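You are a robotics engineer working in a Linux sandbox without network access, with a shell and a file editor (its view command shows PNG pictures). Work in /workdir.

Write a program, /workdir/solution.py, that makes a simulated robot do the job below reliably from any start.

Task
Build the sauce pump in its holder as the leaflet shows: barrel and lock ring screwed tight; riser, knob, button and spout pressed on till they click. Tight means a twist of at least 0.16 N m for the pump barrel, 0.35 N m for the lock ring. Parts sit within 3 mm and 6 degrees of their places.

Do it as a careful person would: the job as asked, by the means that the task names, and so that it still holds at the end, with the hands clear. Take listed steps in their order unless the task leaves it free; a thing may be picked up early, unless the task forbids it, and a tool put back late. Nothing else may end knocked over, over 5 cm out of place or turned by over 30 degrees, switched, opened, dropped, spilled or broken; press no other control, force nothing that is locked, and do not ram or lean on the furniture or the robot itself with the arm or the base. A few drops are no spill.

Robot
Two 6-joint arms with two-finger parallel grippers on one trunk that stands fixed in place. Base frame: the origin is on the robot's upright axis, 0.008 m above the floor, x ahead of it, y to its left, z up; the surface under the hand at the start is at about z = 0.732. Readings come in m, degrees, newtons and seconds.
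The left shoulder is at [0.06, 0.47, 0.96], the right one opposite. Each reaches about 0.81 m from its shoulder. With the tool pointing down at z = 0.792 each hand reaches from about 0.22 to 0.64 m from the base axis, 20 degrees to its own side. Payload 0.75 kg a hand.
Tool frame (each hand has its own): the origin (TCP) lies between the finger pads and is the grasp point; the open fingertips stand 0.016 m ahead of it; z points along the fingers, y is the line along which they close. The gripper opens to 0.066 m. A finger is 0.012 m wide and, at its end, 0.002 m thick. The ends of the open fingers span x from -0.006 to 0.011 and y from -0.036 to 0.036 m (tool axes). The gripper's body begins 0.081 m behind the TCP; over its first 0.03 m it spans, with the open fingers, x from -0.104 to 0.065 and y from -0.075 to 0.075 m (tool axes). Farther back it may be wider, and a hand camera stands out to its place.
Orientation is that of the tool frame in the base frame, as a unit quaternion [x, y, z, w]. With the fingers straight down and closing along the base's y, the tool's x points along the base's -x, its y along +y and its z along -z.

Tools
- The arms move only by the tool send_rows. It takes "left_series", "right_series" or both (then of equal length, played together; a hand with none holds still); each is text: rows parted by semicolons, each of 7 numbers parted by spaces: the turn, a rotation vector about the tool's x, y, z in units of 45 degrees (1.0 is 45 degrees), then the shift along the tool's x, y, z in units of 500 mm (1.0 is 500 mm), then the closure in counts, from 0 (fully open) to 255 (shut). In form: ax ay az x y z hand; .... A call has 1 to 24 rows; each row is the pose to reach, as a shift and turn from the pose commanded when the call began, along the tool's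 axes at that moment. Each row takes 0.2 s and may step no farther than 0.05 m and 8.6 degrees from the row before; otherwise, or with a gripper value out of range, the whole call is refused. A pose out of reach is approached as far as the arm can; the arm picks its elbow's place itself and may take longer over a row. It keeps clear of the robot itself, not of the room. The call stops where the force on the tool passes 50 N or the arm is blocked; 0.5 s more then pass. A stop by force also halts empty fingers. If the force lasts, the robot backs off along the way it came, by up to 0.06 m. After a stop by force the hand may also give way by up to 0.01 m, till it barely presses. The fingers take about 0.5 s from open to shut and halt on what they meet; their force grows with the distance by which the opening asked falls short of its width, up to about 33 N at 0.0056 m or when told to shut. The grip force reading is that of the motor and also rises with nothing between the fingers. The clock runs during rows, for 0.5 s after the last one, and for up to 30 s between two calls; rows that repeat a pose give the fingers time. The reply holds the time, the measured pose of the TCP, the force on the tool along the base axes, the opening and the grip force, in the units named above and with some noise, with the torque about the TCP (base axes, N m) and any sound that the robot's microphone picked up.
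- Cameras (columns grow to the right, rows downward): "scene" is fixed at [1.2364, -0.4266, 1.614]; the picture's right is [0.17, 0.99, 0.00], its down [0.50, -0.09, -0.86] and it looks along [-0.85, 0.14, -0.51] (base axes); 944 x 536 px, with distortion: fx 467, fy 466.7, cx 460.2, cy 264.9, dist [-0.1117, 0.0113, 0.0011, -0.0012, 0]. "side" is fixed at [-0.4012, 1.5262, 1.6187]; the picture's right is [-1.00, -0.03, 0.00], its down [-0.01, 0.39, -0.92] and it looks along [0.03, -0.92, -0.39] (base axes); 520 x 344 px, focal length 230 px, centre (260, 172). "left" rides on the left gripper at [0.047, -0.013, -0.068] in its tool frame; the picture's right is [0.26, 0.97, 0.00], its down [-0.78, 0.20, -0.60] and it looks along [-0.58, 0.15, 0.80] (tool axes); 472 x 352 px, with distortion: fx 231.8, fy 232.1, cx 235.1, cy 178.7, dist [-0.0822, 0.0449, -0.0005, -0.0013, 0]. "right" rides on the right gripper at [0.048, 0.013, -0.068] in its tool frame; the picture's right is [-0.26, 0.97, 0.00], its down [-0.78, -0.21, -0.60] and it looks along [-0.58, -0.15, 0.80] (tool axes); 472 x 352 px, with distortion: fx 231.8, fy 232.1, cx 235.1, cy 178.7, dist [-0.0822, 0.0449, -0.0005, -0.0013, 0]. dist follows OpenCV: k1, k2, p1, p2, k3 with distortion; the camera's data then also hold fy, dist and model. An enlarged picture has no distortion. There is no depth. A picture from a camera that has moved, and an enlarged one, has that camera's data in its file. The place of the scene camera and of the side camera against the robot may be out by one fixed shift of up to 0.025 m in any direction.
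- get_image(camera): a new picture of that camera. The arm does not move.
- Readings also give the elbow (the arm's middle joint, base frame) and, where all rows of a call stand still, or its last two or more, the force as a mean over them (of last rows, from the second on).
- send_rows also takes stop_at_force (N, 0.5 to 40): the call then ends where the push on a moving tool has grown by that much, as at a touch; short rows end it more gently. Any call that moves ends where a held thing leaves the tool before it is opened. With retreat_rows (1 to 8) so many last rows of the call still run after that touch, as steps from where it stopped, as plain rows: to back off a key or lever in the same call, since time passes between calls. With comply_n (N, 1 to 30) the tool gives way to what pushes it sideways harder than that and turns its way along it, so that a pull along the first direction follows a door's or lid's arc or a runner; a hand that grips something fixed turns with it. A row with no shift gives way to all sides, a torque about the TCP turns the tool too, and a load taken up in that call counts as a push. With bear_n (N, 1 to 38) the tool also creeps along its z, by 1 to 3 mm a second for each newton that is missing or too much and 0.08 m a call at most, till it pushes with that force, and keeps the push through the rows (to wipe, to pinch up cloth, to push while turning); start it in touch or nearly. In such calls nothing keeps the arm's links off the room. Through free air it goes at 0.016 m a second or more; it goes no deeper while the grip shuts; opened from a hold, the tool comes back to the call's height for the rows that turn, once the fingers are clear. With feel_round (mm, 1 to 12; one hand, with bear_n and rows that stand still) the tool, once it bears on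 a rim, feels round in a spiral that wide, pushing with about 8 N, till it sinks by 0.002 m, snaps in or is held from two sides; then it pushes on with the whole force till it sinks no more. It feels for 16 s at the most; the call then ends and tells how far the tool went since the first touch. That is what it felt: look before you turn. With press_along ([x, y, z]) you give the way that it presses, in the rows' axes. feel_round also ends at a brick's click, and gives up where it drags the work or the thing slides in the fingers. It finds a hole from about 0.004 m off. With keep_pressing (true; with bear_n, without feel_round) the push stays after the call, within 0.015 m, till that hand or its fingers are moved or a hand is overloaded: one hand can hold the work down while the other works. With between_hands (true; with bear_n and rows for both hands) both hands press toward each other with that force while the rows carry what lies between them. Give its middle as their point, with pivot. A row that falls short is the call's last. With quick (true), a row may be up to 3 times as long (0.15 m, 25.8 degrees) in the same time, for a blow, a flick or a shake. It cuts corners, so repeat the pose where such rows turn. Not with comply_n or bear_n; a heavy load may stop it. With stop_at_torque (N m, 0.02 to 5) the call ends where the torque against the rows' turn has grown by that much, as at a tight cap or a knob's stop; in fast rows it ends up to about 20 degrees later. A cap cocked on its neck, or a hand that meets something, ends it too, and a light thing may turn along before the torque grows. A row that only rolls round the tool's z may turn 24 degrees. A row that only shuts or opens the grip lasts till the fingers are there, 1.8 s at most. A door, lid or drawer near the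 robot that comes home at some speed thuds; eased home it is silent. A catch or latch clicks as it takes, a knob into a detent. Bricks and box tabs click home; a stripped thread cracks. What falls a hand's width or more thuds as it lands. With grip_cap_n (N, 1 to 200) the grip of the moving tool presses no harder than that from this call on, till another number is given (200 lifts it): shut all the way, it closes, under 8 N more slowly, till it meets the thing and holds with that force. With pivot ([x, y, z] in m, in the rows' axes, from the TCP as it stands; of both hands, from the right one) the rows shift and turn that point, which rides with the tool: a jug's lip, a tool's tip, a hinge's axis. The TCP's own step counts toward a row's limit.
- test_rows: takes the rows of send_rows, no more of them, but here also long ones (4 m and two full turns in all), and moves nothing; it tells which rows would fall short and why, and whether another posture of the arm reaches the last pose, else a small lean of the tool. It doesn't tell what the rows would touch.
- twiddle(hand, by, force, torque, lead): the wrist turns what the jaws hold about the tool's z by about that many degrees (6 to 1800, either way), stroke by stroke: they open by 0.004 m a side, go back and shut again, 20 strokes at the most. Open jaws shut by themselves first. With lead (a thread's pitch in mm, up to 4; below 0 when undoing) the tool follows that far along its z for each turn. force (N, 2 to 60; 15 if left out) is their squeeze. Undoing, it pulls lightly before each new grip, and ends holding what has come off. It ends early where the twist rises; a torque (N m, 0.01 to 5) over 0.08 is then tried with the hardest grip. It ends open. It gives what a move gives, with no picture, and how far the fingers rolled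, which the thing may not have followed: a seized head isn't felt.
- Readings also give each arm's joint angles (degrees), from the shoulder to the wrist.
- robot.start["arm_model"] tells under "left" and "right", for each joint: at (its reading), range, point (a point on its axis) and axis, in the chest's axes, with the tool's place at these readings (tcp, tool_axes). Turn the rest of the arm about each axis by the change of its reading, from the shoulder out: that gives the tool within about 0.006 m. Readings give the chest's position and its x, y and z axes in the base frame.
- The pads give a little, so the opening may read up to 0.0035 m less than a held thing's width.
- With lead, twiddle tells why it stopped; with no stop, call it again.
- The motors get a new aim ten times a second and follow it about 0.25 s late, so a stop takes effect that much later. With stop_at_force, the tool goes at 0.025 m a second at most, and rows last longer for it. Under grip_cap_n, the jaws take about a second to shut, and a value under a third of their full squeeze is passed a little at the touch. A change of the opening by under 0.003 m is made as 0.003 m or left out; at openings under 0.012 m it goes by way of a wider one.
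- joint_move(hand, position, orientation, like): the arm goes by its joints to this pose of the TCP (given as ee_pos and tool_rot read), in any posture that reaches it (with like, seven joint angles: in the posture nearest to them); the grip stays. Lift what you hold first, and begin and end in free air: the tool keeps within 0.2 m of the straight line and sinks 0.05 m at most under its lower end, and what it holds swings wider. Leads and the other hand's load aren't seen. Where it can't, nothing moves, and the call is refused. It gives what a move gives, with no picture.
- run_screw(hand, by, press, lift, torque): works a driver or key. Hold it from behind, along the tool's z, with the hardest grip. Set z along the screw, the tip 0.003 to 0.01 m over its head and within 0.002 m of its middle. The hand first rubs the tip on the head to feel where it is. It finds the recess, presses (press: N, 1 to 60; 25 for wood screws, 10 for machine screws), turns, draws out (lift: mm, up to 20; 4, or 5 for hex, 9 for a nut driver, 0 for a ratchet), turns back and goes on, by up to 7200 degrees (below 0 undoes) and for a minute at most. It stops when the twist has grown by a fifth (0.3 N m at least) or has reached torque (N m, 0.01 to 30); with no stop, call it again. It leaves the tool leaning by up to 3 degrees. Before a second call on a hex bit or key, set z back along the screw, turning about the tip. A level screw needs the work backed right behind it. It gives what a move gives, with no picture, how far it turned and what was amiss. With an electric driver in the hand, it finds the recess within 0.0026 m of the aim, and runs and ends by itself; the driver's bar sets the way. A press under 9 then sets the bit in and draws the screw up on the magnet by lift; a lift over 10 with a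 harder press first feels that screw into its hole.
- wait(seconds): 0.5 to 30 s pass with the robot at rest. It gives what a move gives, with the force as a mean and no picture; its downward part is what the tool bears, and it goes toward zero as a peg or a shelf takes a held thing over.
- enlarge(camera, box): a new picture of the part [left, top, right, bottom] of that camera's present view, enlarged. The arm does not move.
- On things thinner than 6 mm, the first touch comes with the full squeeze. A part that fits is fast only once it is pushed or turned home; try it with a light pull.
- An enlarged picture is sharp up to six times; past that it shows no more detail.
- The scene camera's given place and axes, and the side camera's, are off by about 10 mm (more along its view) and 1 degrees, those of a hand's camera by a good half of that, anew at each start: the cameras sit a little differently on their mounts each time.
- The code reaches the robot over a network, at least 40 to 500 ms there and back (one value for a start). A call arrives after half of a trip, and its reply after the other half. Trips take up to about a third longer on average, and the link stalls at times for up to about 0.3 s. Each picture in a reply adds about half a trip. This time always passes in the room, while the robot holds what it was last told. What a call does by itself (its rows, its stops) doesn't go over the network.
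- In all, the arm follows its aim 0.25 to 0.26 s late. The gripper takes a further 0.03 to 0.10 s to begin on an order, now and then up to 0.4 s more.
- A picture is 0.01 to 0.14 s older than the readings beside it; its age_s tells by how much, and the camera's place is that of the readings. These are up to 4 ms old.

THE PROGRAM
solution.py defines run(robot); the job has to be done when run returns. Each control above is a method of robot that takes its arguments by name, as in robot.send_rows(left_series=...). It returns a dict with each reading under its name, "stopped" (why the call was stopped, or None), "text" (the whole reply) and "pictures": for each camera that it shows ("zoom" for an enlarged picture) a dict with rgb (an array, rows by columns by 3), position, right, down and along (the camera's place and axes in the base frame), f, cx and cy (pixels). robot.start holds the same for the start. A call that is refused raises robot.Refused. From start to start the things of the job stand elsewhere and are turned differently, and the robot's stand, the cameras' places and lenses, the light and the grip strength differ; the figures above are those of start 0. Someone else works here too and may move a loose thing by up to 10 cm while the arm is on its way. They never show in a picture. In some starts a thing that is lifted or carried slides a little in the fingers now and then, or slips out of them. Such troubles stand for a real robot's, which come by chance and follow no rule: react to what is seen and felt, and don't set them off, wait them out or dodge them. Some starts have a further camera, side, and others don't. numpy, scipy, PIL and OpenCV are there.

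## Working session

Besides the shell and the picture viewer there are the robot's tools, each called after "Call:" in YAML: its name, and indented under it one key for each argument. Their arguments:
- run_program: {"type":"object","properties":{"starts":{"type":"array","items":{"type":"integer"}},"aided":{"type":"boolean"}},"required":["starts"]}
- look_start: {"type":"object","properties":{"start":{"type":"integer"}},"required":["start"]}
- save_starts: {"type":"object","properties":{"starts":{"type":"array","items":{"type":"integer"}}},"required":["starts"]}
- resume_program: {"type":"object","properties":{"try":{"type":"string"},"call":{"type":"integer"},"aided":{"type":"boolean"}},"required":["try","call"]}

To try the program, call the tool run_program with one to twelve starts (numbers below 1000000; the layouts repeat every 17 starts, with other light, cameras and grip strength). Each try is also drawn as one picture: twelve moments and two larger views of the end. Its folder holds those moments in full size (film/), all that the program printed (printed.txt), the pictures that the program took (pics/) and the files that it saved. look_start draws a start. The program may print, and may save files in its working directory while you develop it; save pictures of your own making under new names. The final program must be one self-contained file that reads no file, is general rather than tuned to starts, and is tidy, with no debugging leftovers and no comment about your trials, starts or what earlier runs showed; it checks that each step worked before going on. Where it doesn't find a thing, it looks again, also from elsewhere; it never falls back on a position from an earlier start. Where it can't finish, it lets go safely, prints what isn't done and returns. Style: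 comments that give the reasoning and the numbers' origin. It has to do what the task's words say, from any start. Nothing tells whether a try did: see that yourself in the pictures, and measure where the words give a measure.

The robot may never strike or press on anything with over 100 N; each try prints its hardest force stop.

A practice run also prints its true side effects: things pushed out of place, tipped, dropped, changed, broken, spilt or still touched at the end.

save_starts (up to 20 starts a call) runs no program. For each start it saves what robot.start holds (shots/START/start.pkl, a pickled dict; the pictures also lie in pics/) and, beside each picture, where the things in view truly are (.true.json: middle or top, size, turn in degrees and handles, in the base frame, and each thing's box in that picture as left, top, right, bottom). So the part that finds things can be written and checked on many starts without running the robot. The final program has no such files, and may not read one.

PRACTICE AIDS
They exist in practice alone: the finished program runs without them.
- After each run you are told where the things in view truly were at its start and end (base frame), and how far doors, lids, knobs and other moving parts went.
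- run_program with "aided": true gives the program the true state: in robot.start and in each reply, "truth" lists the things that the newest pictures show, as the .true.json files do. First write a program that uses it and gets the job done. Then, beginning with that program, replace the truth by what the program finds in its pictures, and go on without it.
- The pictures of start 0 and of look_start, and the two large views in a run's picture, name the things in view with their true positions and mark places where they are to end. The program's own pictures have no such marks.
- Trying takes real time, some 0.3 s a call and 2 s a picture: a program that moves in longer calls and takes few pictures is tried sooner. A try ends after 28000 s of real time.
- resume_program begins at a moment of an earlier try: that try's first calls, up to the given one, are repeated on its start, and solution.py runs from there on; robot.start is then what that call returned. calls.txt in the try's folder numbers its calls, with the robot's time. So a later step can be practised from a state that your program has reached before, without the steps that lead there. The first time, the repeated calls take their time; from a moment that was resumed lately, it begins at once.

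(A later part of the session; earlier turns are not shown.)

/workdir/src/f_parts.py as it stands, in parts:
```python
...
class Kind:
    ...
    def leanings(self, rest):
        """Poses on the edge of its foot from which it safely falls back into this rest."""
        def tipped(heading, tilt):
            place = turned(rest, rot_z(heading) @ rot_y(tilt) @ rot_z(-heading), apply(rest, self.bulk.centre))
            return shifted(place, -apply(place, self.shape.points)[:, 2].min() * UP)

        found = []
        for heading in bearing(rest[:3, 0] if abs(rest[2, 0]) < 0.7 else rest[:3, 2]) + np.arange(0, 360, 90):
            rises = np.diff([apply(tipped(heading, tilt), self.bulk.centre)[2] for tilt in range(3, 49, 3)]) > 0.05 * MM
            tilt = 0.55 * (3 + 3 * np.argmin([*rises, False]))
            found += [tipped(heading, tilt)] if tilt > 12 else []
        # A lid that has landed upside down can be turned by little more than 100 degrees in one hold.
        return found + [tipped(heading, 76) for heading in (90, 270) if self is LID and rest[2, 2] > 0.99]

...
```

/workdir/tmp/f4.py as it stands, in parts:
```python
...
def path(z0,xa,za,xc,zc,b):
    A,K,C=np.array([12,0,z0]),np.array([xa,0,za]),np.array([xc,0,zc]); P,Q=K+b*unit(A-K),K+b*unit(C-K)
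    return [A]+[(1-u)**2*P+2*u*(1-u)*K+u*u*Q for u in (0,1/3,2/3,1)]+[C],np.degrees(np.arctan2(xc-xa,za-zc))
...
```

```bash
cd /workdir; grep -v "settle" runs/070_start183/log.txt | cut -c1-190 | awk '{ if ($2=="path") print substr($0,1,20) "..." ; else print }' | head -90
```

```text
[640] FAULTS []
[640] STEP 8 pump lid
[640] plan pump lid 17.6
[640] hold right lean 36 [ 0.45 -0.31  0.76] pick [  12.   51.   76.   22.   83. -153.]
[643]  hover 0.64 [-0.52  0.07  0.18] [ 0.32  0.55 -2.52]
[646]  gap 0.0307 0.0332
[649]  wide 0.51 1.4
[649]  in hand 0.51 [ 0.67 -0.49 -0.4 ] [ 1.72 -2.46  0.88] 0.0305 [([0.478, -0.254, 0.779], 63.0, 177, [0.767, 0.791])] [0.48, -0.258, 0.779]
[649] plan pump lid 33.8
[649] hold right lean 34 [ 0.45 -0.32  0.76] put [  13.   51.   76.   19.   83. -155.]
[652]  wide 0.57 0.9
[652]  in hand 0.57 [ 0.46 -0.19  0.17] [-0.13 -0.65 -0.3 ] 0.0305 [([0.474, -0.256, 0.774], 65.0, 176, [0.759, 0.788])] [0.476, -0.26, 0.774]
[660]  path (-0.7 0....
[663] plan pump lid 17.7
[663] hold right lean 37 [ 0.46 -0.32  0.76] pick [  12.   52.   74.   21.   85. -155.]
[665]  hover 0.62 [0.85 0.25 0.67] [ 0.11  0.34 -0.31]
[667]  gap 0.0305 0.0332
[669]  in hand 0.62 [ 0.7  -0.42 -1.5 ] [ 1.4  -0.62  1.17] 0.0305 [([0.478, -0.256, 0.779], 61.0, 176, [0.765, 0.793])] [0.48, -0.26, 0.779]
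[669] plan pump lid 8.6
[669] hold right lean 64 [ 0.44 -0.26  0.81] put [  5.  39. 112.  82.  65.  30.]
[672]  in hand 0.61 [ 0.37 -0.16  0.22] [ 0.12 -2.28 -0.01] 0.0305 [([0.38, -0.245, 0.834], -178.0, 78, [0.753, 0.915])] [0.384, -0.248, 0.833]
[672] plan pump lid 33.9
[672] hold right lean 34 [ 0.45 -0.31  0.76] put [  13.   51.   76.   19.   82. -155.]
[675]  in hand 0.58 [-0.02  0.03  0.05] [ 0.17 -0.22 -0.11] 0.0302 [([0.473, -0.256, 0.771], 63.0, 176, [0.757, 0.786])] [0.475, -0.259, 0.772]
[683]  path (-0.3 -0...
[686] plan pump lid 17.7
[686] hold right lean 37 [ 0.46 -0.31  0.76] pick [  12.   52.   74.   21.   85. -155.]
[688]  hover 0.64 [-0.03  0.08 -0.05] [ 0.01 -0.04  0.8 ]
[690]  gap 0.0307 0.0332
[692]  in hand 0.65 [ 0.47 -0.53 -1.29] [ 1.21 -0.94  0.65] 0.0307 [([0.477, -0.257, 0.778], 61.0, 176, [0.764, 0.792])] [0.479, -0.26, 0.778]
[692] plan pump lid 8.6
[692] hold right lean 65 [ 0.44 -0.26  0.81] put [  5.  39. 112.  82.  65.  31.]
[695]  in hand 0.59 [ 0.39  0.01 -0.33] [ 1.04 -2.15 -0.51] 0.0305 [([0.381, -0.245, 0.833], -177.0, 78, [0.752, 0.914])] [0.385, -0.248, 0.832]
[695] plan pump lid 33.8
[695] hold right lean 34 [ 0.45 -0.31  0.76] put [  13.   51.   76.   19.   82. -154.]
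[699]  wide 0.58 1.0
[699]  in hand 0.58 [0.28 0.04 0.1 ] [ 0.03 -0.9  -0.02] 0.0302 [([0.475, -0.257, 0.769], 62.0, 177, [0.756, 0.782])] [0.476, -0.261, 0.77]
[709]  path (-1.5 -1...
[712] plan pump lid 17.7
[712] hold right lean 37 [ 0.46 -0.31  0.76] pick [  12.   52.   74.   21.   85. -155.]
[714]  hover 0.61 [0.68 0.55 0.09] [-0.01  0.    0.85]
[716]  gap 0.0307 0.0332
[718]  in hand 0.63 [ 0.73 -0.74 -0.64] [ 0.69 -2.57  0.06] 0.0305 [([0.478, -0.255, 0.778], 61.0, 177, [0.766, 0.79])] [0.479, -0.259, 0.778]
[718] plan pump lid 33.8
[718] hold right lean 35 [ 0.45 -0.31  0.76] put [  12.   51.   77.   20.   82. -154.]
[720]  in hand 0.6 [ 0.22  0.03 -0.11] [-0.14  0.02 -0.24] 0.0305 [([0.475, -0.257, 0.772], 62.0, 176, [0.758, 0.787])] [0.477, -0.261, 0.772]
[727]  path (0.7 0.3...
[730] plan pump lid 17.7
[730] hold right lean 37 [ 0.46 -0.31  0.76] pick [  12.   52.   75.   22.   84. -154.]
[732]  hover 0.61 [1.8  0.59 0.05] [-0.06 -0.12  1.98]
[734]  gap 0.0307 0.0332
[736]  in hand 0.63 [ 0.36 -0.79 -0.83] [ 0.78 -1.53  0.42] 0.0305 [([0.478, -0.256, 0.777], 59.0, 177, [0.764, 0.79])] [0.479, -0.259, 0.777]
[736] plan pump lid 8.7
[736] hold right lean 65 [ 0.44 -0.26  0.81] put [  4.  40. 111.  82.  66.  31.]
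[739]  in hand 0.61 [-0.04  0.1  -0.04] [ 1.17 -1.82 -0.12] 0.0302 [([0.382, -0.246, 0.836], -178.0, 78, [0.755, 0.917])] [0.386, -0.25, 0.834]
[739] TROUBLE it keeps shifting [([0.382, -0.246, 0.836], -178.0, 78, [0.755, 0.917])] 
[739] plan pump lid 33.7
[739] hold right lean 34 [ 0.45 -0.31  0.76] put [  13.   50.   78.   20.   81. -152.]
[742]  in hand 0.59 [ 0.99 -0.03  0.28] [-0.08 -3.91 -0.14] 0.03 [([0.475, -0.254, 0.77], 61.0, 178, [0.76, 0.779])] [0.477, -0.257, 0.77]
[742] plan pump lid 33.5
[742] hold right lean 30 [ 0.45 -0.31  0.76] put [  13.   48.   81.   19.   76. -151.]
[744]  in hand 0.61 [ 0.7  -0.1  -0.58] [-0.37 -0.01 -0.58] 0.03 [([0.478, -0.254, 0.774], 60.0, 175, [0.758, 0.789])] [0.48, -0.258, 0.774]
[751]  path (-0.8 -0...
[754] plan pump lid 17.7
[754] hold right lean 37 [ 0.46 -0.31  0.76] pick [  11.   52.   75.   23.   83. -153.]
[756]  hover 0.63 [ 1.24 -1.01  0.35] [ 0.08 -0.    0.88]
[758]  gap 0.0307 0.0332
[760]  in hand 0.6 [ 0.32 -0.64 -0.97] [ 0.85 -1.36  0.42] 0.0305 [([0.478, -0.253, 0.776], 58.0, 177, [0.763, 0.79])] [0.48, -0.257, 0.776]
[760] plan pump lid 8.7
[760] hold right lean 65 [ 0.44 -0.26  0.81] put [  4.  39. 112.  82.  66.  31.]
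[763]  in hand 0.59 [ 0.42 -0.08 -0.53] [ 0.09 -0.58 -0.28] 0.0305 [([0.38, -0.245, 0.835], -178.0, 76, [0.755, 0.916])] [0.384, -0.249, 0.834]
[771]  path (-0.4 -0...
[775] plan pump lid 0.3
[775] hold right lean 10 [ 0.32 -0.21  0.75] pick [ 46.  32. 108.  -3.  50. -12.]
[779]  hover 0.06 [ 4.64 -8.55 13.62] [179.77   1.54   0.42]
[779] TROUBLE it is no longer there [([0.337, -0.2, 0.741], -162.0, 0, [0.734, 0.748])] 
[785] examined pump lid [ 0.37 -0.24  0.74] 0.13 16.9 0.0
[795] found [ 0.34 -0.2   0.74] [([0.337, -0.2, 0.741], -162.0, 0, [0.734, 0.748])]
[795] plan pump lid 0.6
[795] hold right lean 10 [ 0.3  -0.14  0.76] pick [ 55.  29. 115.  -7.  27.  28.]
[797]  hover 0.58 [-0.33 -0.16  1.17] [ 0.03  0.47 -0.12]
[799]  gap 0.0022 0.0029
[801]  in hand 0.55 [-0.15  0.09  0.45] [-0.92  0.57 -2.39] 0.0022 [([0.339, -0.195, 0.773], -159.0, 2, [0.764, 0.782])] [0.343, -0.199, 0.775]
[801] plan pump lid 0.1
[801] hold right lean 11 [ 0.43 -0.03  0.87] goal [ 47.  45.  58.   8.  70. -52.]
[803]  in hand 0.6 [-0.19  0.01  0.07] [-0.31 -0.16  0.17] 0.0022 [([0.494, -0.018, 0.938], -95.0, 1, [0.93, 0.946])] [0.499, -0.022, 0.939]
[805]  mouth 0.62 [-0.1   1.18 -0.34]
[825]  path (-0.8 -0...
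[829]  in hand 0.54 [0.55 0.24 1.23] [ 0.47 -3.57 -1.4 ] 0.0018 [([0.496, -0.015, 0.869], -92.0, 4, [0.857, 0.882])] [0.501, -0.019, 0.87]
[829]  path (1.7 0.7...
```

```bash
cd /workdir && export OMP_NUM_THREADS=1; sed -i 's/tipped(heading, 76) for/tipped(heading, 80) for/' src/f_parts.py; grep -n -B1 "tipped(heading, 80)" src/f_parts.py; dev/go.sh; python3 tmp/flip.py 2>&1 | grep -v "^plan\|^ \[\|^\[\[" | cut -c1-110 | head -16; python3 dev/final.py; python3 -c "
import runpy; g=runpy.run_path('solution.py'); print('ok', 'run' in g)"; wc -l solution.py; grep -n "log(\|trace(\|_tr\b\|open(\|pickle" solution.py | head; cp solution.py tmp/solution_071.py; cp -r src tmp/src_071
```

```text
82-        # A lid that has landed upside down can be turned by little more than 100 degrees in one hold.
83:        return found + [tipped(heading, 80) for heading in (90, 270) if self is LID and rest[2, 2] > 0.99]
faults:
0 right lean 36 xz -0.59 [  12.   51.   76.   22.   83. -153.] 0.9
    put lean 60 [ 0.327 -0.245  0.811] tilt 80 [ 56.  48.  86. -29. 100. -24.]
45 barred 0.8
90 right lean 44 xz 0.69 [  7.  41. 104.  78.  38.  56.] 0.9
    put lean 60 [ 0.349 -0.296  0.815] tilt 80 [   7.   39.  104.   43.   85. -152.]
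135 barred 0.8
180 right lean 36 xz -0.59 [ 44.  44.  93. -54.  44. 108.] 0.9
    put lean 60 [ 0.327 -0.245  0.811] tilt 80 [ 56.  48.  86. -29. 100. -24.]
225 barred 0.8
270 right lean 36 xz -0.59 [  22.   30.  124.   97.   23. -136.] 0.9
    put lean 60 [ 0.327 -0.245  0.811] tilt 80 [ 56.  48.  86. -29. 100. -24.]
315 right lean 36 xz -0.59 [  11.   37.  106.   47.   53. -135.] 0.8
    put lean 60 [ 0.327 -0.245  0.811] tilt 80 [ 56.  48.  86. -29. 100. -24.]
picks [('r', 311, 44, 2.4, 0.0), ('r', 312, 34, 1.3, 0.0), ('r', 319, 36, 1.2, 0.0), ('r', 334, 34, 1.3, 0.0),
64 45 [311, 319, 335] 6.946976651613837
undefined set() unused {'FINGER_SECTIONS'} lines 2709 longest 137
ok True
2709 solution.py
510:    grey = np.log(grey.clip(30))
989:    light = np.log(sample(view.rgb, pixels).min(-1) + 25.0)
1213:            self.colours[cells] += np.log((flat[..., :3] + 8) / (bare + 8)) * weight[..., None]
```

Call:
run_program:
  starts: [190,191,192,193,194,195,196,197,198,199]

```text
start 190: the program ran to its end; ended at 1979 s after 895 calls; force stops 0; side effects: none; picture: runs/071_start190/film.png
truly, at the start (base frame, m): valve block middle [0.417, 0.457, 0.757], turned -66.0 degrees; valve ball middle [0.335, -0.138, 0.748], turned -179.0 degrees; valve ball middle [0.479, -0.008, 0.748], turned 97.0 degrees; return spring middle [0.533, 0.414, 0.762], turned -74.0 degrees; piston middle [0.345, 0.382, 0.793], turned -61.0 degrees; rod guide middle [0.419, 0.627, 0.752], turned -86.0 degrees; pump lid middle [0.337, 0.089, 0.747], turned 173.0 degrees; portion ring middle [0.472, 0.043, 0.744], turned -35.0 degrees; portion ring middle [0.384, -0.042, 0.744], turned -107.0 degrees; pump barrel middle [0.4, 0.299, 0.765], turned -176.0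 degrees; riser pipe middle [0.508, 0.302, 0.757], turned 148.0 degrees; lock ring middle [0.282, 0.263, 0.751], turned -123.0 degrees; pump knob middle [0.531, -0.29, 0.751], turned 23.0 degrees; colour button middle [0.432, -0.033, 0.747], turned 128.0 degrees; spout middle [0.643, 0.167, 0.75], turned -100.0 degrees; drying board middle [0.573, -0.064, 0.751], turned -83.0 degrees
truly, at the end (base frame, m): valve block middle [0.469, 0.189, 0.762], turned -83.0 degrees; piston middle [0.465, 0.216, 0.865], turned -55.0 degrees; rod guide middle [0.465, 0.216, 0.87], turned -7.0 degrees; pump lid middle [0.47, 0.195, 0.863], turned -81.0 degrees; portion ring middle [0.472, 0.043, 0.744], turned -35.0 degrees; portion ring middle [0.384, -0.042, 0.744], turned -107.0 degrees; pump barrel middle [0.466, 0.217, 0.817], turned 51.0 degrees; riser pipe middle [0.473, 0.151, 0.821], turned -46.0 degrees; lock ring middle [0.282, 0.263, 0.751], turned -123.0 degrees; pump knob middle [0.531, -0.29, 0.751], turned 23.0 degrees; colour button middle [0.432, -0.033, 0.747], turned 128.0 degrees; spout middle [0.374, 0.372, 0.757], turned -113.0 degrees; ham rose middle [0.454, -0.46, 0.752], turned -100.0 degrees; artichoke quarter middle [0.469, -0.588, 0.75], turned -92.0 degrees; ham rose middle [0.519, -0.45, 0.752], turned 115.0 degrees; ham dish middle [0.519, -0.453, 0.747], turned -83.0 degrees
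pump lid: it does not show at its place
pump lid: it has shifted in the fingers
pump lid: it has shifted in the fingers
pump lid: it has shifted in the fingers
pump lid: it has shifted in the fingers
pump lid: it has shifted in the fingers
pump lid: it has shifted in the fingers
pump lid: it has shifted in the fingers
pump lid: it has shifted in the fingers
pump lid: it does not show at its place
Stopped: it does not show at its place. Not done: pump lid, lock ring, portion ring, portion ring, pump knob, colour button, spout

start 191: the program ran to its end; ended at 2172 s after 1017 calls; force stops 0; side effects: none; picture: runs/071_start191/film.png
truly, at the start (base frame, m): valve block middle [0.329, -0.041, 0.75], turned 70.0 degrees; valve ball middle [0.454, -0.425, 0.741], turned -127.0 degrees; valve ball middle [0.3, -0.283, 0.741], turned 42.0 degrees; return spring middle [0.417, 0.382, 0.755], turned 138.0 degrees; piston middle [0.451, 0.147, 0.786], turned 158.0 degrees; rod guide middle [0.322, 0.085, 0.745], turned -134.0 degrees; pump lid middle [0.418, -0.209, 0.74], turned -93.0 degrees; portion ring middle [0.502, -0.382, 0.737], turned -108.0 degrees; pump barrel middle [0.598, -0.077, 0.758], turned -1.0 degrees; riser pipe middle [0.444, -0.054, 0.752], turned -143.0 degrees; lock ring middle [0.316, 0.223, 0.744], turned -34.0 degrees; pump knob middle [0.323, -0.397, 0.744], turned -94.0 degrees; colour button middle [0.682, -0.289, 0.74], turned 57.0 degrees; spout middle [0.609, 0.115, 0.743], turned -69.0 degrees; drying board middle [0.575, -0.255, 0.744], turned -87.0 degrees
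truly, at the end (base frame, m): valve block middle [0.485, 0.005, 0.755], turned -88.0 degrees; return spring middle [0.484, 0.032, 0.782], turned -153.0 degrees; piston middle [0.485, 0.033, 0.858], turned -82.0 degrees; rod guide middle [0.484, 0.033, 0.863], turned -51.0 degrees; pump lid middle [0.485, 0.011, 0.852], turned -87.0 degrees; pump barrel middle [0.484, 0.033, 0.81], turned -103.0 degrees; riser pipe middle [0.486, -0.033, 0.814], turned 109.0 degrees; lock ring middle [0.484, 0.033, 0.859], turned 176.0 degrees; pump knob middle [0.485, 0.033, 0.911], turned 19.0 degrees; colour button middle [0.485, 0.033, 0.925], turned 129.0 degrees; spout middle [0.487, -0.054, 0.869], turned -88.0 degrees; ham rose middle [0.432, -0.643, 0.745], turned -104.0 degrees; ham rose middle [0.497, -0.638, 0.745], turned 111.0 degrees; ham dish middle [0.497, -0.64, 0.74], turned -87.0 degrees
valve block: it slipped out of the fingers
riser pipe: it slipped out of the fingers
riser pipe: it has shifted in the fingers
pump lid: it has shifted in the fingers

start 192: the program ran to its end; ended at 1962 s after 884 calls; force stops 0; side effects: none; picture: runs/071_start192/film.png
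truly, at the start (base frame, m): valve block middle [0.586, 0.272, 0.759], turned -100.0 degrees; valve ball middle [0.524, 0.05, 0.755], turned 45.0 degrees; valve ball middle [0.558, -0.12, 0.758], turned 167.0 degrees; return spring middle [0.347, 0.145, 0.764], turned 123.0 degrees; piston middle [0.623, 0.168, 0.795], turned 170.0 degrees; rod guide middle [0.3, 0.222, 0.754], turned -91.0 degrees; pump lid middle [0.371, -0.107, 0.749], turned -71.0 degrees; portion ring middle [0.38, -0.285, 0.746], turned 13.0 degrees; portion ring middle [0.479, -0.255, 0.746], turned -152.0 degrees; pump barrel middle [0.307, 0.324, 0.767], turned 146.0 degrees; riser pipe middle [0.603, -0.046, 0.762], turned 35.0 degrees; lock ring middle [0.453, 0.463, 0.753], turned 114.0 degrees; pump knob middle [0.473, -0.408, 0.753], turned -5.0 degrees; colour button middle [0.599, -0.317, 0.749], turned -90.0 degrees; spout middle [0.562, 0.141, 0.757], turned 99.0 degrees; drying board middle [0.591, -0.162, 0.753], turned -94.0 degrees
truly, at the end (base frame, m): valve block middle [0.482, 0.066, 0.764], turned -91.0 degrees; piston middle [0.483, 0.094, 0.867], turned 107.0 degrees; rod guide middle [0.483, 0.093, 0.872], turned 144.0 degrees; pump lid middle [0.482, 0.072, 0.861], turned -92.0 degrees; portion ring middle [0.483, 0.093, 0.897], turned 28.0 degrees; portion ring middle [0.483, 0.094, 0.888], turned -84.0 degrees; pump barrel middle [0.482, 0.094, 0.819], turned 58.0 degrees; riser pipe middle [0.481, 0.028, 0.823], turned -93.0 degrees; lock ring middle [0.482, 0.094, 0.868], turned -29.0 degrees; pump knob middle [0.483, 0.094, 0.92], turned 110.0 degrees; colour button middle [0.483, 0.094, 0.934], turned -180.0 degrees; spout middle [0.48, 0.006, 0.878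], turned -91.0 degrees; ham rose middle [0.392, -0.577, 0.754], turned -107.0 degrees; ham rose middle [0.457, -0.575, 0.754], turned 108.0 degrees; ham dish middle [0.457, -0.578, 0.749], turned -90.0 degrees; artichoke quarter middle [0.392, -0.706, 0.752], turned -99.0 degrees

start 193: the program ran to its end; ended at 1879 s after 875 calls; force stops 0; side effects: none; picture: runs/071_start193/film.png
truly, at the start (base frame, m): valve block middle [0.326, 0.12, 0.756], turned 147.0 degrees; valve ball middle [0.689, -0.179, 0.747], turned -163.0 degrees; return spring middle [0.52, 0.294, 0.762], turned 164.0 degrees; piston middle [0.385, 0.232, 0.792], turned 126.0 degrees; rod guide middle [0.651, 0.087, 0.751], turned 29.0 degrees; pump lid middle [0.443, -0.222, 0.746], turned 96.0 degrees; portion ring middle [0.385, -0.397, 0.744], turned -5.0 degrees; portion ring middle [0.334, -0.266, 0.744], turned -50.0 degrees; pump barrel middle [0.295, 0.345, 0.764], turned 70.0 degrees; riser pipe middle [0.346, -0.073, 0.754], turned -60.0 degrees; lock ring middle [0.46, 0.149, 0.75], turned -100.0 degrees; pump knob middle [0.771, -0.411, 0.751], turned 149.0 degrees; colour button middle [0.32, -0.319, 0.747], turned 124.0 degrees; spout middle [0.604, -0.118, 0.749], turned 123.0 degrees; drying board middle [0.589, -0.3, 0.75], turned -84.0 degrees
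truly, at the end (base frame, m): valve block middle [0.487, -0.044, 0.761], turned -85.0 degrees; return spring middle [0.484, -0.017, 0.789], turned -3.0 degrees; piston middle [0.485, -0.016, 0.864], turned -18.0 degrees; pump lid middle [0.486, -0.038, 0.858], turned -85.0 degrees; pump barrel middle [0.484, -0.017, 0.817], turned 95.0 degrees; riser pipe middle [0.49, -0.082, 0.821], turned -70.0 degrees; lock ring middle [0.484, -0.017, 0.865], turned -169.0 degrees; pump knob middle [0.485, -0.016, 0.918], turned 141.0 degrees; colour button middle [0.485, -0.016, 0.932], turned -131.0 degrees; spout middle [0.492, -0.103, 0.875], turned -84.0 degrees; ham rose middle [0.464, -0.694, 0.751], turned -101.0 degrees
spout: it is no longer there

start 194: the program ran to its end; ended at 2176 s after 893 calls; force stops 0; side effects: none; picture: runs/071_start194/film.png
truly, at the start (base frame, m): valve block middle [0.348, 0.148, 0.751], turned -64.0 degrees; valve ball middle [0.369, -0.04, 0.742], turned -123.0 degrees; return spring middle [0.412, 0.45, 0.756], turned 103.0 degrees; piston middle [0.58, 0.239, 0.787], turned -44.0 degrees; rod guide middle [0.333, 0.335, 0.746], turned 128.0 degrees; pump lid middle [0.383, -0.145, 0.741], turned -95.0 degrees; portion ring middle [0.37, -0.255, 0.738], turned -135.0 degrees; portion ring middle [0.391, 0.017, 0.738], turned 172.0 degrees; pump barrel middle [0.447, 0.341, 0.759], turned 76.0 degrees; riser pipe middle [0.33, -0.397, 0.749], turned 0.0 degrees; lock ring middle [0.628, -0.022, 0.745], turned 142.0 degrees; pump knob middle [0.548, -0.386, 0.745], turned -97.0 degrees; colour button middle [0.678, -0.162, 0.742], turned 121.0 degrees; spout middle [0.279, -0.295, 0.744],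 turned -11.0 degrees; drying board middle [0.54, -0.23, 0.745], turned -95.0 degrees
truly, at the end (base frame, m): valve block middle [0.491, 0.04, 0.756], turned -97.0 degrees; return spring middle [0.494, 0.068, 0.783], turned 21.0 degrees; piston middle [0.494, 0.068, 0.859], turned -137.0 degrees; rod guide middle [0.495, 0.068, 0.864], turned -124.0 degrees; pump lid middle [0.492, 0.046, 0.853], turned -96.0 degrees; pump barrel middle [0.494, 0.068, 0.812], turned -159.0 degrees; riser pipe middle [0.486, 0.002, 0.816], turned -67.0 degrees; lock ring middle [0.494, 0.068, 0.86], turned 155.0 degrees; pump knob middle [0.494, 0.068, 0.913], turned 12.0 degrees; colour button middle [0.494, 0.068, 0.927], turned 164.0 degrees; spout middle [0.484, -0.019, 0.87], turned -96.0 degrees; ham rose middle [0.34, -0.592, 0.746], turned -113.0 degrees; ham rose middle [0.405, -0.596, 0.746], turned 102.0 degrees; ham dish middle [0.404, -0.599, 0.741], turned -95.0 degrees; artichoke quarter middle [0.327, -0.72, 0.744], turned -104.0 degrees; ham rose middle [0.469, -0.602, 0.746], turned -86.0 degrees
return spring: it is no longer there

start 195: the program ran to its end; ended at 2594 s after 1100 calls; force stops 0; side effects: none; picture: runs/071_start195/film.png
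truly, at the start (base frame, m): valve block middle [0.308, 0.053, 0.75], turned 79.0 degrees; valve ball middle [0.372, -0.373, 0.747], turned -39.0 degrees; valve ball middle [0.519, -0.123, 0.746], turned -116.0 degrees; return spring middle [0.547, 0.17, 0.755], turned -98.0 degrees; piston middle [0.507, 0.092, 0.786], turned 20.0 degrees; rod guide middle [0.409, 0.174, 0.745], turned -103.0 degrees; pump lid middle [0.368, -0.253, 0.74], turned 88.0 degrees; portion ring middle [0.485, -0.394, 0.737], turned -99.0 degrees; portion ring middle [0.372, -0.373, 0.737], turned -76.0 degrees; pump barrel middle [0.412, 0.091, 0.758], turned -168.0 degrees; riser pipe middle [0.716, -0.284, 0.748], turned -154.0 degrees; lock ring middle [0.627, 0.016, 0.744], turned 146.0 degrees; pump knob middle [0.647, -0.101, 0.744], turned 60.0 degrees; colour button middle [0.478, -0.472, 0.74], turned -101.0 degrees; spout middle [0.515, -0.326, 0.743], turned -56.0 degrees; drying board middle [0.594, -0.309, 0.744], turned -88.0 degrees
truly, at the end (base frame, m): valve block middle [0.512, -0.046, 0.755], turned -90.0 degrees; piston middle [0.512, -0.018, 0.858], turned -44.0 degrees; pump lid middle [0.512, -0.04, 0.852], turned -90.0 degrees; portion ring middle [0.511, -0.018, 0.879], turned -144.0 degrees; portion ring middle [0.512, -0.018, 0.888], turned 57.0 degrees; pump barrel middle [0.511, -0.018, 0.81], turned 178.0 degrees; riser pipe middle [0.512, -0.084, 0.814], turned -91.0 degrees; lock ring middle [0.511, -0.018, 0.859], turned -118.0 degrees; pump knob middle [0.512, -0.018, 0.911], turned -137.0 degrees; colour button middle [0.512, -0.018, 0.925], turned 9.0 degrees; spout middle [0.512, -0.106, 0.869], turned -90.0 degrees; ham rose middle [0.44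, -0.692, 0.745], turned -105.0 degrees
riser pipe: it does not go in

start 196: the program ran to its end; ended at 1822 s after 841 calls; force stops 0; side effects: none; picture: runs/071_start196/film.png
truly, at the start (base frame, m): valve block middle [0.328, -0.08, 0.748], turned -172.0 degrees; valve ball middle [0.577, -0.362, 0.747], turned 154.0 degrees; valve ball middle [0.574, -0.154, 0.739], turned 12.0 degrees; return spring middle [0.357, 0.1, 0.754], turned -36.0 degrees; piston middle [0.288, 0.053, 0.784], turned -24.0 degrees; rod guide middle [0.297, 0.182, 0.743], turned 175.0 degrees; pump lid middle [0.353, -0.29, 0.738], turned -145.0 degrees; portion ring middle [0.533, -0.207, 0.736], turned -99.0 degrees; portion ring middle [0.3, -0.473, 0.736], turned -168.0 degrees; pump barrel middle [0.475, 0.287, 0.756], turned -96.0 degrees; riser pipe middle [0.463, -0.079, 0.754], turned 168.0 degrees; lock ring middle [0.555, 0.155, 0.742], turned 112.0 degrees; pump knob middle [0.634, -0.393, 0.743], turned -158.0 degrees; colour button middle [0.669, -0.296, 0.739], turned 88.0 degrees; spout middle [0.42, -0.486, 0.741], turned -138.0 degrees; drying board middle [0.543, -0.388, 0.742], turned -87.0 degrees
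truly, at the end (base frame, m): valve block middle [0.46, -0.079, 0.753], turned -91.0 degrees; piston middle [0.46, -0.051, 0.856], turned 37.0 degrees; rod guide middle [0.461, -0.052, 0.861], turned 49.0 degrees; pump lid middle [0.461, -0.073, 0.85], turned -92.0 degrees; pump barrel middle [0.461, -0.051, 0.809], turned 90.0 degrees; riser pipe middle [0.459, -0.117, 0.813], turned -10.0 degrees; lock ring middle [0.46, -0.051, 0.857], turned 37.0 degrees; pump knob middle [0.46, -0.051, 0.91], turned -71.0 degrees; colour button middle [0.46, -0.051, 0.924], turned 60.0 degrees; spout middle [0.459, -0.139, 0.867], turned -90.0 degrees; ham rose middle [0.375, -0.723, 0.743], turned -107.0 degrees; ham rose middle [0.44, -0.721, 0.743], turned 108.0 degrees; ham dish middle [0.44, -0.724, 0.738], turned -90.0 degrees
valve block: it is no longer there

start 197: the program ran to its end; ended at 2119 s after 922 calls; force stops 0; side effects: none; picture: runs/071_start197/film.png
truly, at the start (base frame, m): valve block middle [0.307, -0.087, 0.752], turned 78.0 degrees; valve ball middle [0.362, -0.47, 0.743], turned -161.0 degrees; valve ball middle [0.585, -0.464, 0.751], turned 149.0 degrees; return spring middle [0.379, 0.043, 0.757], turned -23.0 degrees; piston middle [0.451, 0.066, 0.788], turned -131.0 degrees; rod guide middle [0.263, 0.087, 0.747], turned -172.0 degrees; pump lid middle [0.381, -0.355, 0.742], turned 79.0 degrees; portion ring middle [0.329, -0.59, 0.739], turned -146.0 degrees; portion ring middle [0.559, -0.638, 0.739], turned -152.0 degrees; pump barrel middle [0.374, 0.227, 0.76], turned -160.0 degrees; riser pipe middle [0.431, -0.082, 0.751], turned -17.0 degrees; lock ring middle [0.579, -0.022, 0.746], turned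 -62.0 degrees; pump knob middle [0.77, -0.475, 0.746], turned 119.0 degrees; colour button middle [0.358, -0.517, 0.742], turned 115.0 degrees; spout middle [0.567, -0.18, 0.745], turned 121.0 degrees; drying board middle [0.552, -0.472, 0.746], turned -91.0 degrees
truly, at the end (base frame, m): valve block middle [0.46, -0.177, 0.757], turned -90.0 degrees; return spring middle [0.459, -0.15, 0.784], turned 101.0 degrees; piston middle [0.46, -0.15, 0.86], turned 119.0 degrees; rod guide middle [0.46, -0.15, 0.865], turned 156.0 degrees; pump lid middle [0.461, -0.171, 0.854], turned -90.0 degrees; pump barrel middle [0.46, -0.149, 0.812], turned 125.0 degrees; riser pipe middle [0.46, -0.215, 0.816], turned -45.0 degrees; lock ring middle [0.46, -0.149, 0.861], turned -119.0 degrees; pump knob middle [0.46, -0.15, 0.913], turned -158.0 degrees; colour button middle [0.46, -0.15, 0.927], turned 170.0 degrees; spout middle [0.46, -0.237, 0.871], turned -89.0 degrees; drying board middle [0.553, -0.472, 0.746], turned -91.0 degrees
pump barrel: it is no longer there
pump lid: it slipped out of the fingers

start 198: the program ran to its end; ended at 1841 s after 856 calls; force stops 0; side effects: none; picture: runs/071_start198/film.png
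truly, at the start (base frame, m): valve block middle [0.352, -0.082, 0.749], turned -169.0 degrees; valve ball middle [0.584, -0.109, 0.74], turned -8.0 degrees; return spring middle [0.491, 0.13, 0.755], turned 71.0 degrees; piston middle [0.587, 0.004, 0.785], turned -140.0 degrees; rod guide middle [0.411, 0.163, 0.744], turned 19.0 degrees; pump lid middle [0.394, -0.317, 0.739], turned -139.0 degrees; portion ring middle [0.44, -0.607, 0.737], turned 170.0 degrees; portion ring middle [0.594, -0.598, 0.737], turned -176.0 degrees; pump barrel middle [0.451, 0.001, 0.758], turned 92.0 degrees; riser pipe middle [0.361, -0.544, 0.747], turned -6.0 degrees; lock ring middle [0.519, 0.239, 0.743], turned 43.0 degrees; pump knob middle [0.639, -0.153, 0.744], turned 115.0 degrees; colour button middle [0.518, -0.489, 0.74], turned 161.0 degrees; spout middle [0.517, -0.685, 0.742], turned -174.0 degrees; drying board middle [0.601, -0.437, 0.743], turned -87.0 degrees
truly, at the end (base frame, m): valve block middle [0.513, -0.177, 0.754], turned -88.0 degrees; return spring middle [0.512, -0.149, 0.782], turned 54.0 degrees; piston middle [0.511, -0.149, 0.857], turned 137.0 degrees; rod guide middle [0.511, -0.149, 0.863], turned 57.0 degrees; pump lid middle [0.513, -0.17, 0.852], turned -89.0 degrees; pump barrel middle [0.512, -0.149, 0.81], turned -78.0 degrees; riser pipe middle [0.514, -0.215, 0.814], turned -74.0 degrees; lock ring middle [0.512, -0.149, 0.859], turned 43.0 degrees; pump knob middle [0.511, -0.149, 0.911], turned -114.0 degrees; colour button middle [0.511, -0.149, 0.925], turned -162.0 degrees; spout middle [0.514, -0.236, 0.868], turned -89.0 degrees
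spout: it slipped out of the fingers

start 199: the program ran to its end; ended at 1875 s after 877 calls; force stops 0; side effects: none; picture: runs/071_start199/film.png
truly, at the start (base frame, m): valve block middle [0.353, 0.161, 0.758], turned 91.0 degrees; valve ball middle [0.326, -0.406, 0.749], turned 46.0 degrees; valve ball middle [0.716, -0.363, 0.749], turned -154.0 degrees; return spring middle [0.726, 0.283, 0.763], turned 34.0 degrees; piston middle [0.498, 0.206, 0.794], turned -104.0 degrees; rod guide middle [0.62, 0.101, 0.753], turned -77.0 degrees; pump lid middle [0.404, -0.206, 0.748], turned -93.0 degrees; portion ring middle [0.449, -0.461, 0.745], turned -132.0 degrees; pump barrel middle [0.454, 0.103, 0.766], turned -162.0 degrees; riser pipe middle [0.644, -0.064, 0.755], turned -53.0 degrees; lock ring middle [0.344, -0.069, 0.752], turned -98.0 degrees; pump knob middle [0.349, -0.35, 0.752], turned -29.0 degrees; colour button middle [0.544, -0.143, 0.748], turned 54.0 degrees; spout middle [0.269, -0.488, 0.75], turned -151.0 degrees; drying board middle [0.549, -0.291, 0.752], turned -95.0 degrees
truly, at the end (base frame, m): valve block middle [0.498, -0.02, 0.763], turned -96.0 degrees; rod guide middle [0.502, 0.007, 0.871], turned -52.0 degrees; pump lid middle [0.499, -0.014, 0.86], turned -97.0 degrees; pump barrel middle [0.501, 0.007, 0.818], turned 173.0 degrees; riser pipe middle [0.494, -0.058, 0.822], turned -21.0 degrees; lock ring middle [0.501, 0.008, 0.867], turned -154.0 degrees; colour button middle [0.501, 0.007, 0.933], turned 33.0 degrees; spout middle [0.491, -0.079, 0.877], turned -97.0 degrees; ham rose middle [0.35, -0.653, 0.753], turned -112.0 degrees; ham rose middle [0.415, -0.657, 0.753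], turned 103.0 degrees; ham dish middle [0.415, -0.66, 0.748], turned -95.0 degrees; ham rose middle [0.48, -0.663, 0.753], turned -86.0 degrees; artichoke quarter middle [0.338, -0.782, 0.751], turned -104.0 degrees
```

```bash
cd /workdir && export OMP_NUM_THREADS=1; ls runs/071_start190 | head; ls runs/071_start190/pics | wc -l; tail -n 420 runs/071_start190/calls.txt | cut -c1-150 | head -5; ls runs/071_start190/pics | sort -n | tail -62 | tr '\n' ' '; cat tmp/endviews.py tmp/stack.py
```

```text
calls.txt
film
film.png
pics
printed.txt
solution.py
326
476 1108.0 s send_rows
477 1110.0 s send_rows
478 1111.9 s send_rows
479 1113.8 s send_rows
480 1115.7 s send_rows
706_left.json 706_left.png 708_zoom.json 708_zoom.png 731_left.json 731_left.png 734_left.json 734_left.png 736_zoom.json 736_zoom.png 766_left.json 766_left.png 767_left.json 767_left.png 773_left.json 773_left.png 774_left.json 774_left.png 780_left.json 780_left.png 783_left.json 783_left.png 785_zoom.json 785_zoom.png 813_left.json 813_left.png 814_left.json 814_left.png 820_left.json 820_left.png 823_left.json 823_left.png 825_left.json 825_left.png 837_zoom.json 837_zoom.png 842_left.json 842_left.png 844_left.json 844_left.png 846_zoom.json 846_zoom.png 881_left.json 881_left.png 885_left.json 885_left.png 887_zoom.json 887_zoom.png 912_left.json 912_left.png 913_left.json 913_left.png 916_left.json 916_left.png 917_left.json 917_left.png 919_zoom.json 919_zoom.png 954_zoom.json 954_zoom.png 956_zoom.json 956_zoom.png import glob,cv2,numpy as np,os,json,sys
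# barrel axis (x,y), riser axis (x,y), block middle z
S={172:[(.453,.133),(.451,.067),.764],173:[(.465,.217),(.472,.151),.762],174:[(.484,.033),(.486,-.033),.755],175:[(.482,.094),(.481,.028),.764],176:[(.485,-.017),(.49,-.083),.761],
177:[(.494,.068),(.487,.002),.756],178:[(.512,-.018),(.512,-.084),.755],179:[(.46,-.052),(.459,-.118),.753],180:[(.46,-.148),(.46,-.214),.757],181:[(.512,-.148),(.513,-.214),.754]}
ims=[]
for s,(a,b,z) in S.items():
    J=[(int(os.path.basename(f).split('_')[0]),f,json.load(open(f))) for f in glob.glob(f'runs/066_start{s}/pics/*zoom.json')]
    for p in (a,b):
        C=[]
        for n,f,j in sorted(J,key=lambda t:t[0]):
            if n>520: break
            d=np.array([*p,z+.003])-j['position']; h,w=cv2.imread(f[:-4]+'png').shape[:2]
            ray=np.array(j['along'])+(w/2-j['cx'])/j['f']*np.array(j['right'])+(h/2-j['cy'])/j['f']*np.array(j['down']); ray/=np.linalg.norm(ray)
            if np.linalg.norm(np.cross(d,ray))<.022 and w/j['f']*np.linalg.norm(d)<.11: C.append((w/j['f']*np.linalg.norm(d),n,f))
        _,n,f=min(C,key=lambda c:(round(c[0],2),-c[1]))
        im=cv2.resize(cv2.imread(f[:-4]+'png'),(240,180),interpolation=cv2.INTER_AREA); im=(255*(im/255.)**.7).astype(np.uint8)
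        cv2.putText(im,f'{s}:{n}',(4,14),0,.45,(0,255,255),1); ims.append(im); print(s,[c[1] for c in C])
cv2.imwrite('tmp/b.png',np.vstack([np.hstack(ims[i:i+4]) for i in range(0,20,4)]))
import glob,cv2,numpy as np,os,json,sys
exec(open('tmp/endviews.py').read().split('ims=[]')[0])
rows=[]
for s in map(int,sys.argv[1:]):
    a,b,z=S[s]; ims=[]
    J=sorted([(int(os.path.basename(f).split('_')[0]),f,json.load(open(f))) for f in glob.glob(f'runs/066_start{s}/pics/*zoom.json')],key=lambda t:t[0])
    for n,f,j in J:
        if n<300: continue
        h,w=cv2.imread(f[:-4]+'png').shape[:2]
        ray=np.array(j['along'])+(w/2-j['cx'])/j['f']*np.array(j['right'])+(h/2-j['cy'])/j['f']*np.array(j['down']); ray/=np.linalg.norm(ray)
        if min(np.linalg.norm(np.cross(np.array([*a,z-.022+hh])-j['position'],ray)) for hh in np.arange(.11,.2,.005))<.02:
            im=cv2.resize(cv2.imread(f[:-4]+'png'),(160,120),interpolation=cv2.INTER_AREA); im=(255*(im/255.)**.7).astype(np.uint8)
            cv2.putText(im,f'{s}:{n}',(4,12),0,.4,(0,255,255),1); ims.append(im)
    while len(ims)%11: ims.append(np.zeros((120,160,3),np.uint8))
    rows+=[np.hstack(ims[i:i+11]) for i in range(0,len(ims),11)]
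cv2.imwrite('tmp/a.png',np.vstack(rows))
```

```bash
cd /workdir && export OMP_NUM_THREADS=1; python3 - <<'EOF'
import glob,cv2,numpy as np,os,json
F=[f for f in sorted(glob.glob('runs/071_start190/pics/*.png'),key=lambda f:int(os.path.basename(f).split('_')[0])) if int(os.path.basename(f).split('_')[0])>=500]
ims=[]
for f in F:
    im=cv2.resize(cv2.imread(f),(200,150),interpolation=cv2.INTER_AREA); im=(255*(im/255.)**.75).astype(np.uint8); cv2.putText(im,os.path.basename(f)[:-4],(4,12),0,.42,(0,255,255),1); ims.append(im)
while len(ims)%9: ims.append(np.zeros((150,200,3),np.uint8))
cv2.imwrite('tmp/a.png',np.vstack([np.hstack(ims[i:i+9]) for i in range(0,len(ims),9)])); print(len(F))
EOF
grep -h "path" runs/070_start183/log.txt | tail -4 | cut -c1-700; grep -v settle runs/070_start183/log.txt | sed -n '90,125p' | cut -c1-170 | grep -v path
```

```text
57
[825]  path (-0.8 -0.6 66.1 F-4) (-0.2 -0.2 61.5 F-5) (1.0 0.2 58.8 F-1) (0.3 -0.5 53.2 F-0) (0.0 -0.1 47.0 F0) (0.2 0.9 42.5 F-3) (1.7 -0.0 39.6 F-0) (-0.4 0.5 36.5 F-3) (0.8 -0.4 32.4 F-3) (0.2 0.3 30.7 F-1) (0.2 -1.1 23.2 F-2) (0.7 -0.1 19.1 F3) (1.0 0.7 18.6 F1) (1.0 0.7 18.5 F5)
[829]  path (1.7 0.7 18.0 F5) (1.2 0.1 17.4 F2) (1.3 0.9 17.2 F3)
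[894]  path (-0.1 0.2 67.3 F-0) (0.3 0.8 65.4 F0) (0.2 0.4 62.7 F1) (0.2 -0.9 56.7 F-0) (0.1 -0.4 51.7 F-2) (-0.8 -1.2 44.9 F-4) (0.1 -0.2 38.7 F-2) (-0.6 0.2 34.2 F-0) (0.4 0.2 30.9 F1) (0.8 0.5 28.2 F0) (-0.1 -0.4 24.3 F1) (0.2 0.5 20.7 F-0) (-0.4 0.4 17.2 F1) (0.2 0.8 15.3 F1) (0.0 0.3 11.6 F-1) (0.6 0.7 9.2 F1) (0.6 0.7 7.1 F3) (0.6 0.7 7.2 F2) (0.7 0.7 7.3 F3) (-0.6 -0.4 5.3 F3) (0.7 0.8 5.4 F4) (0.6 0.8 5.0 F4) (0.1 0.5 3.7 F4) (0.6 0.8 2.9 F3) (0.5 0.6 2.4 F1) (0.1 0.5 1.7 F2) (0.2 -0.5 -0.9 F6) (0.8 0.8 -0.2 F5) (0.8 0.9 -0.3 F5)
[901]  path (0.1 -1.0 3.5 F-2) (-0.8 -0.1 1.5 F-2) (-0.1 0.8 1.0 F1) (0.0 0.9 0.5 F3) (0.1 0.5 -0.7 F4) (0.2 1.2 -0.8 F6) (0.1 1.1 -0.9 F6)
[830] TROUBLE it has shifted in the fingers [([0.496, -0.016, 0.935], -92.0, 3, [0.922, 0.947])] 
[830] plan pump lid 3.8
[830] hold right lean 10 [ 0.46 -0.24  0.76] put [ 35.  42.  88. -12.  55. 119.]
[831] TROUBLE it slipped out of the fingers [([0.429, -0.21, 0.743], 152.0, 1, [0.734, 0.752])] heard: thud | stopped in row 19 (right hand): the held thing left the tool
[838] examined pump lid [ 0.5  -0.02  0.86] 0.15 -3.0 0.15
[850] found [ 0.43 -0.21  0.74] [([0.429, -0.21, 0.741], 152.0, 0, [0.734, 0.748])]
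[850] plan pump lid 0.2
[850] hold right lean 10 [ 0.43 -0.14  0.75] pick [  45.   41.   90.  -10.   42. -129.]
[853]  hover 0.69 [0.79 0.36 1.11] [0.37 0.73 0.61]
[855]  gap 0.0015 0.0029
[857]  in hand 0.66 [ 0.6   0.29 -0.43] [ 1.14 -0.88 -2.64] 0.0015 [([0.433, -0.211, 0.768], 155.0, 0, [0.761, 0.775])] [0.436, -0.215, 0.769]
[857] plan pump lid 0.1
[857] hold right lean 11 [ 0.44 -0.06  0.87] goal [ 44.  44.  60.  10.  71. 110.]
[860]  in hand 0.72 [-0.28  0.47 -0.67] [ 1.12 -0.03 -0.21] 0.0015 [([0.495, -0.016, 0.94], -95.0, 1, [0.932, 0.948])] [0.501, -0.021, 0.94]
[862]  mouth 0.6 [-0.03  0.1  -0.32]
[901]  release [([0.495, -0.015, 0.855], -96.0, 4, [0.842, 0.867])]
[906]  after 0.5 [-1.13 -0.58  1.19] [ 0.03 -0.12 -0.45] [([0.495, -0.015, 0.853], -95.0, 0, [0.846, 0.86])]
[906] checkpoint s8
[907] END all cpu 64 sim 1990.3
```

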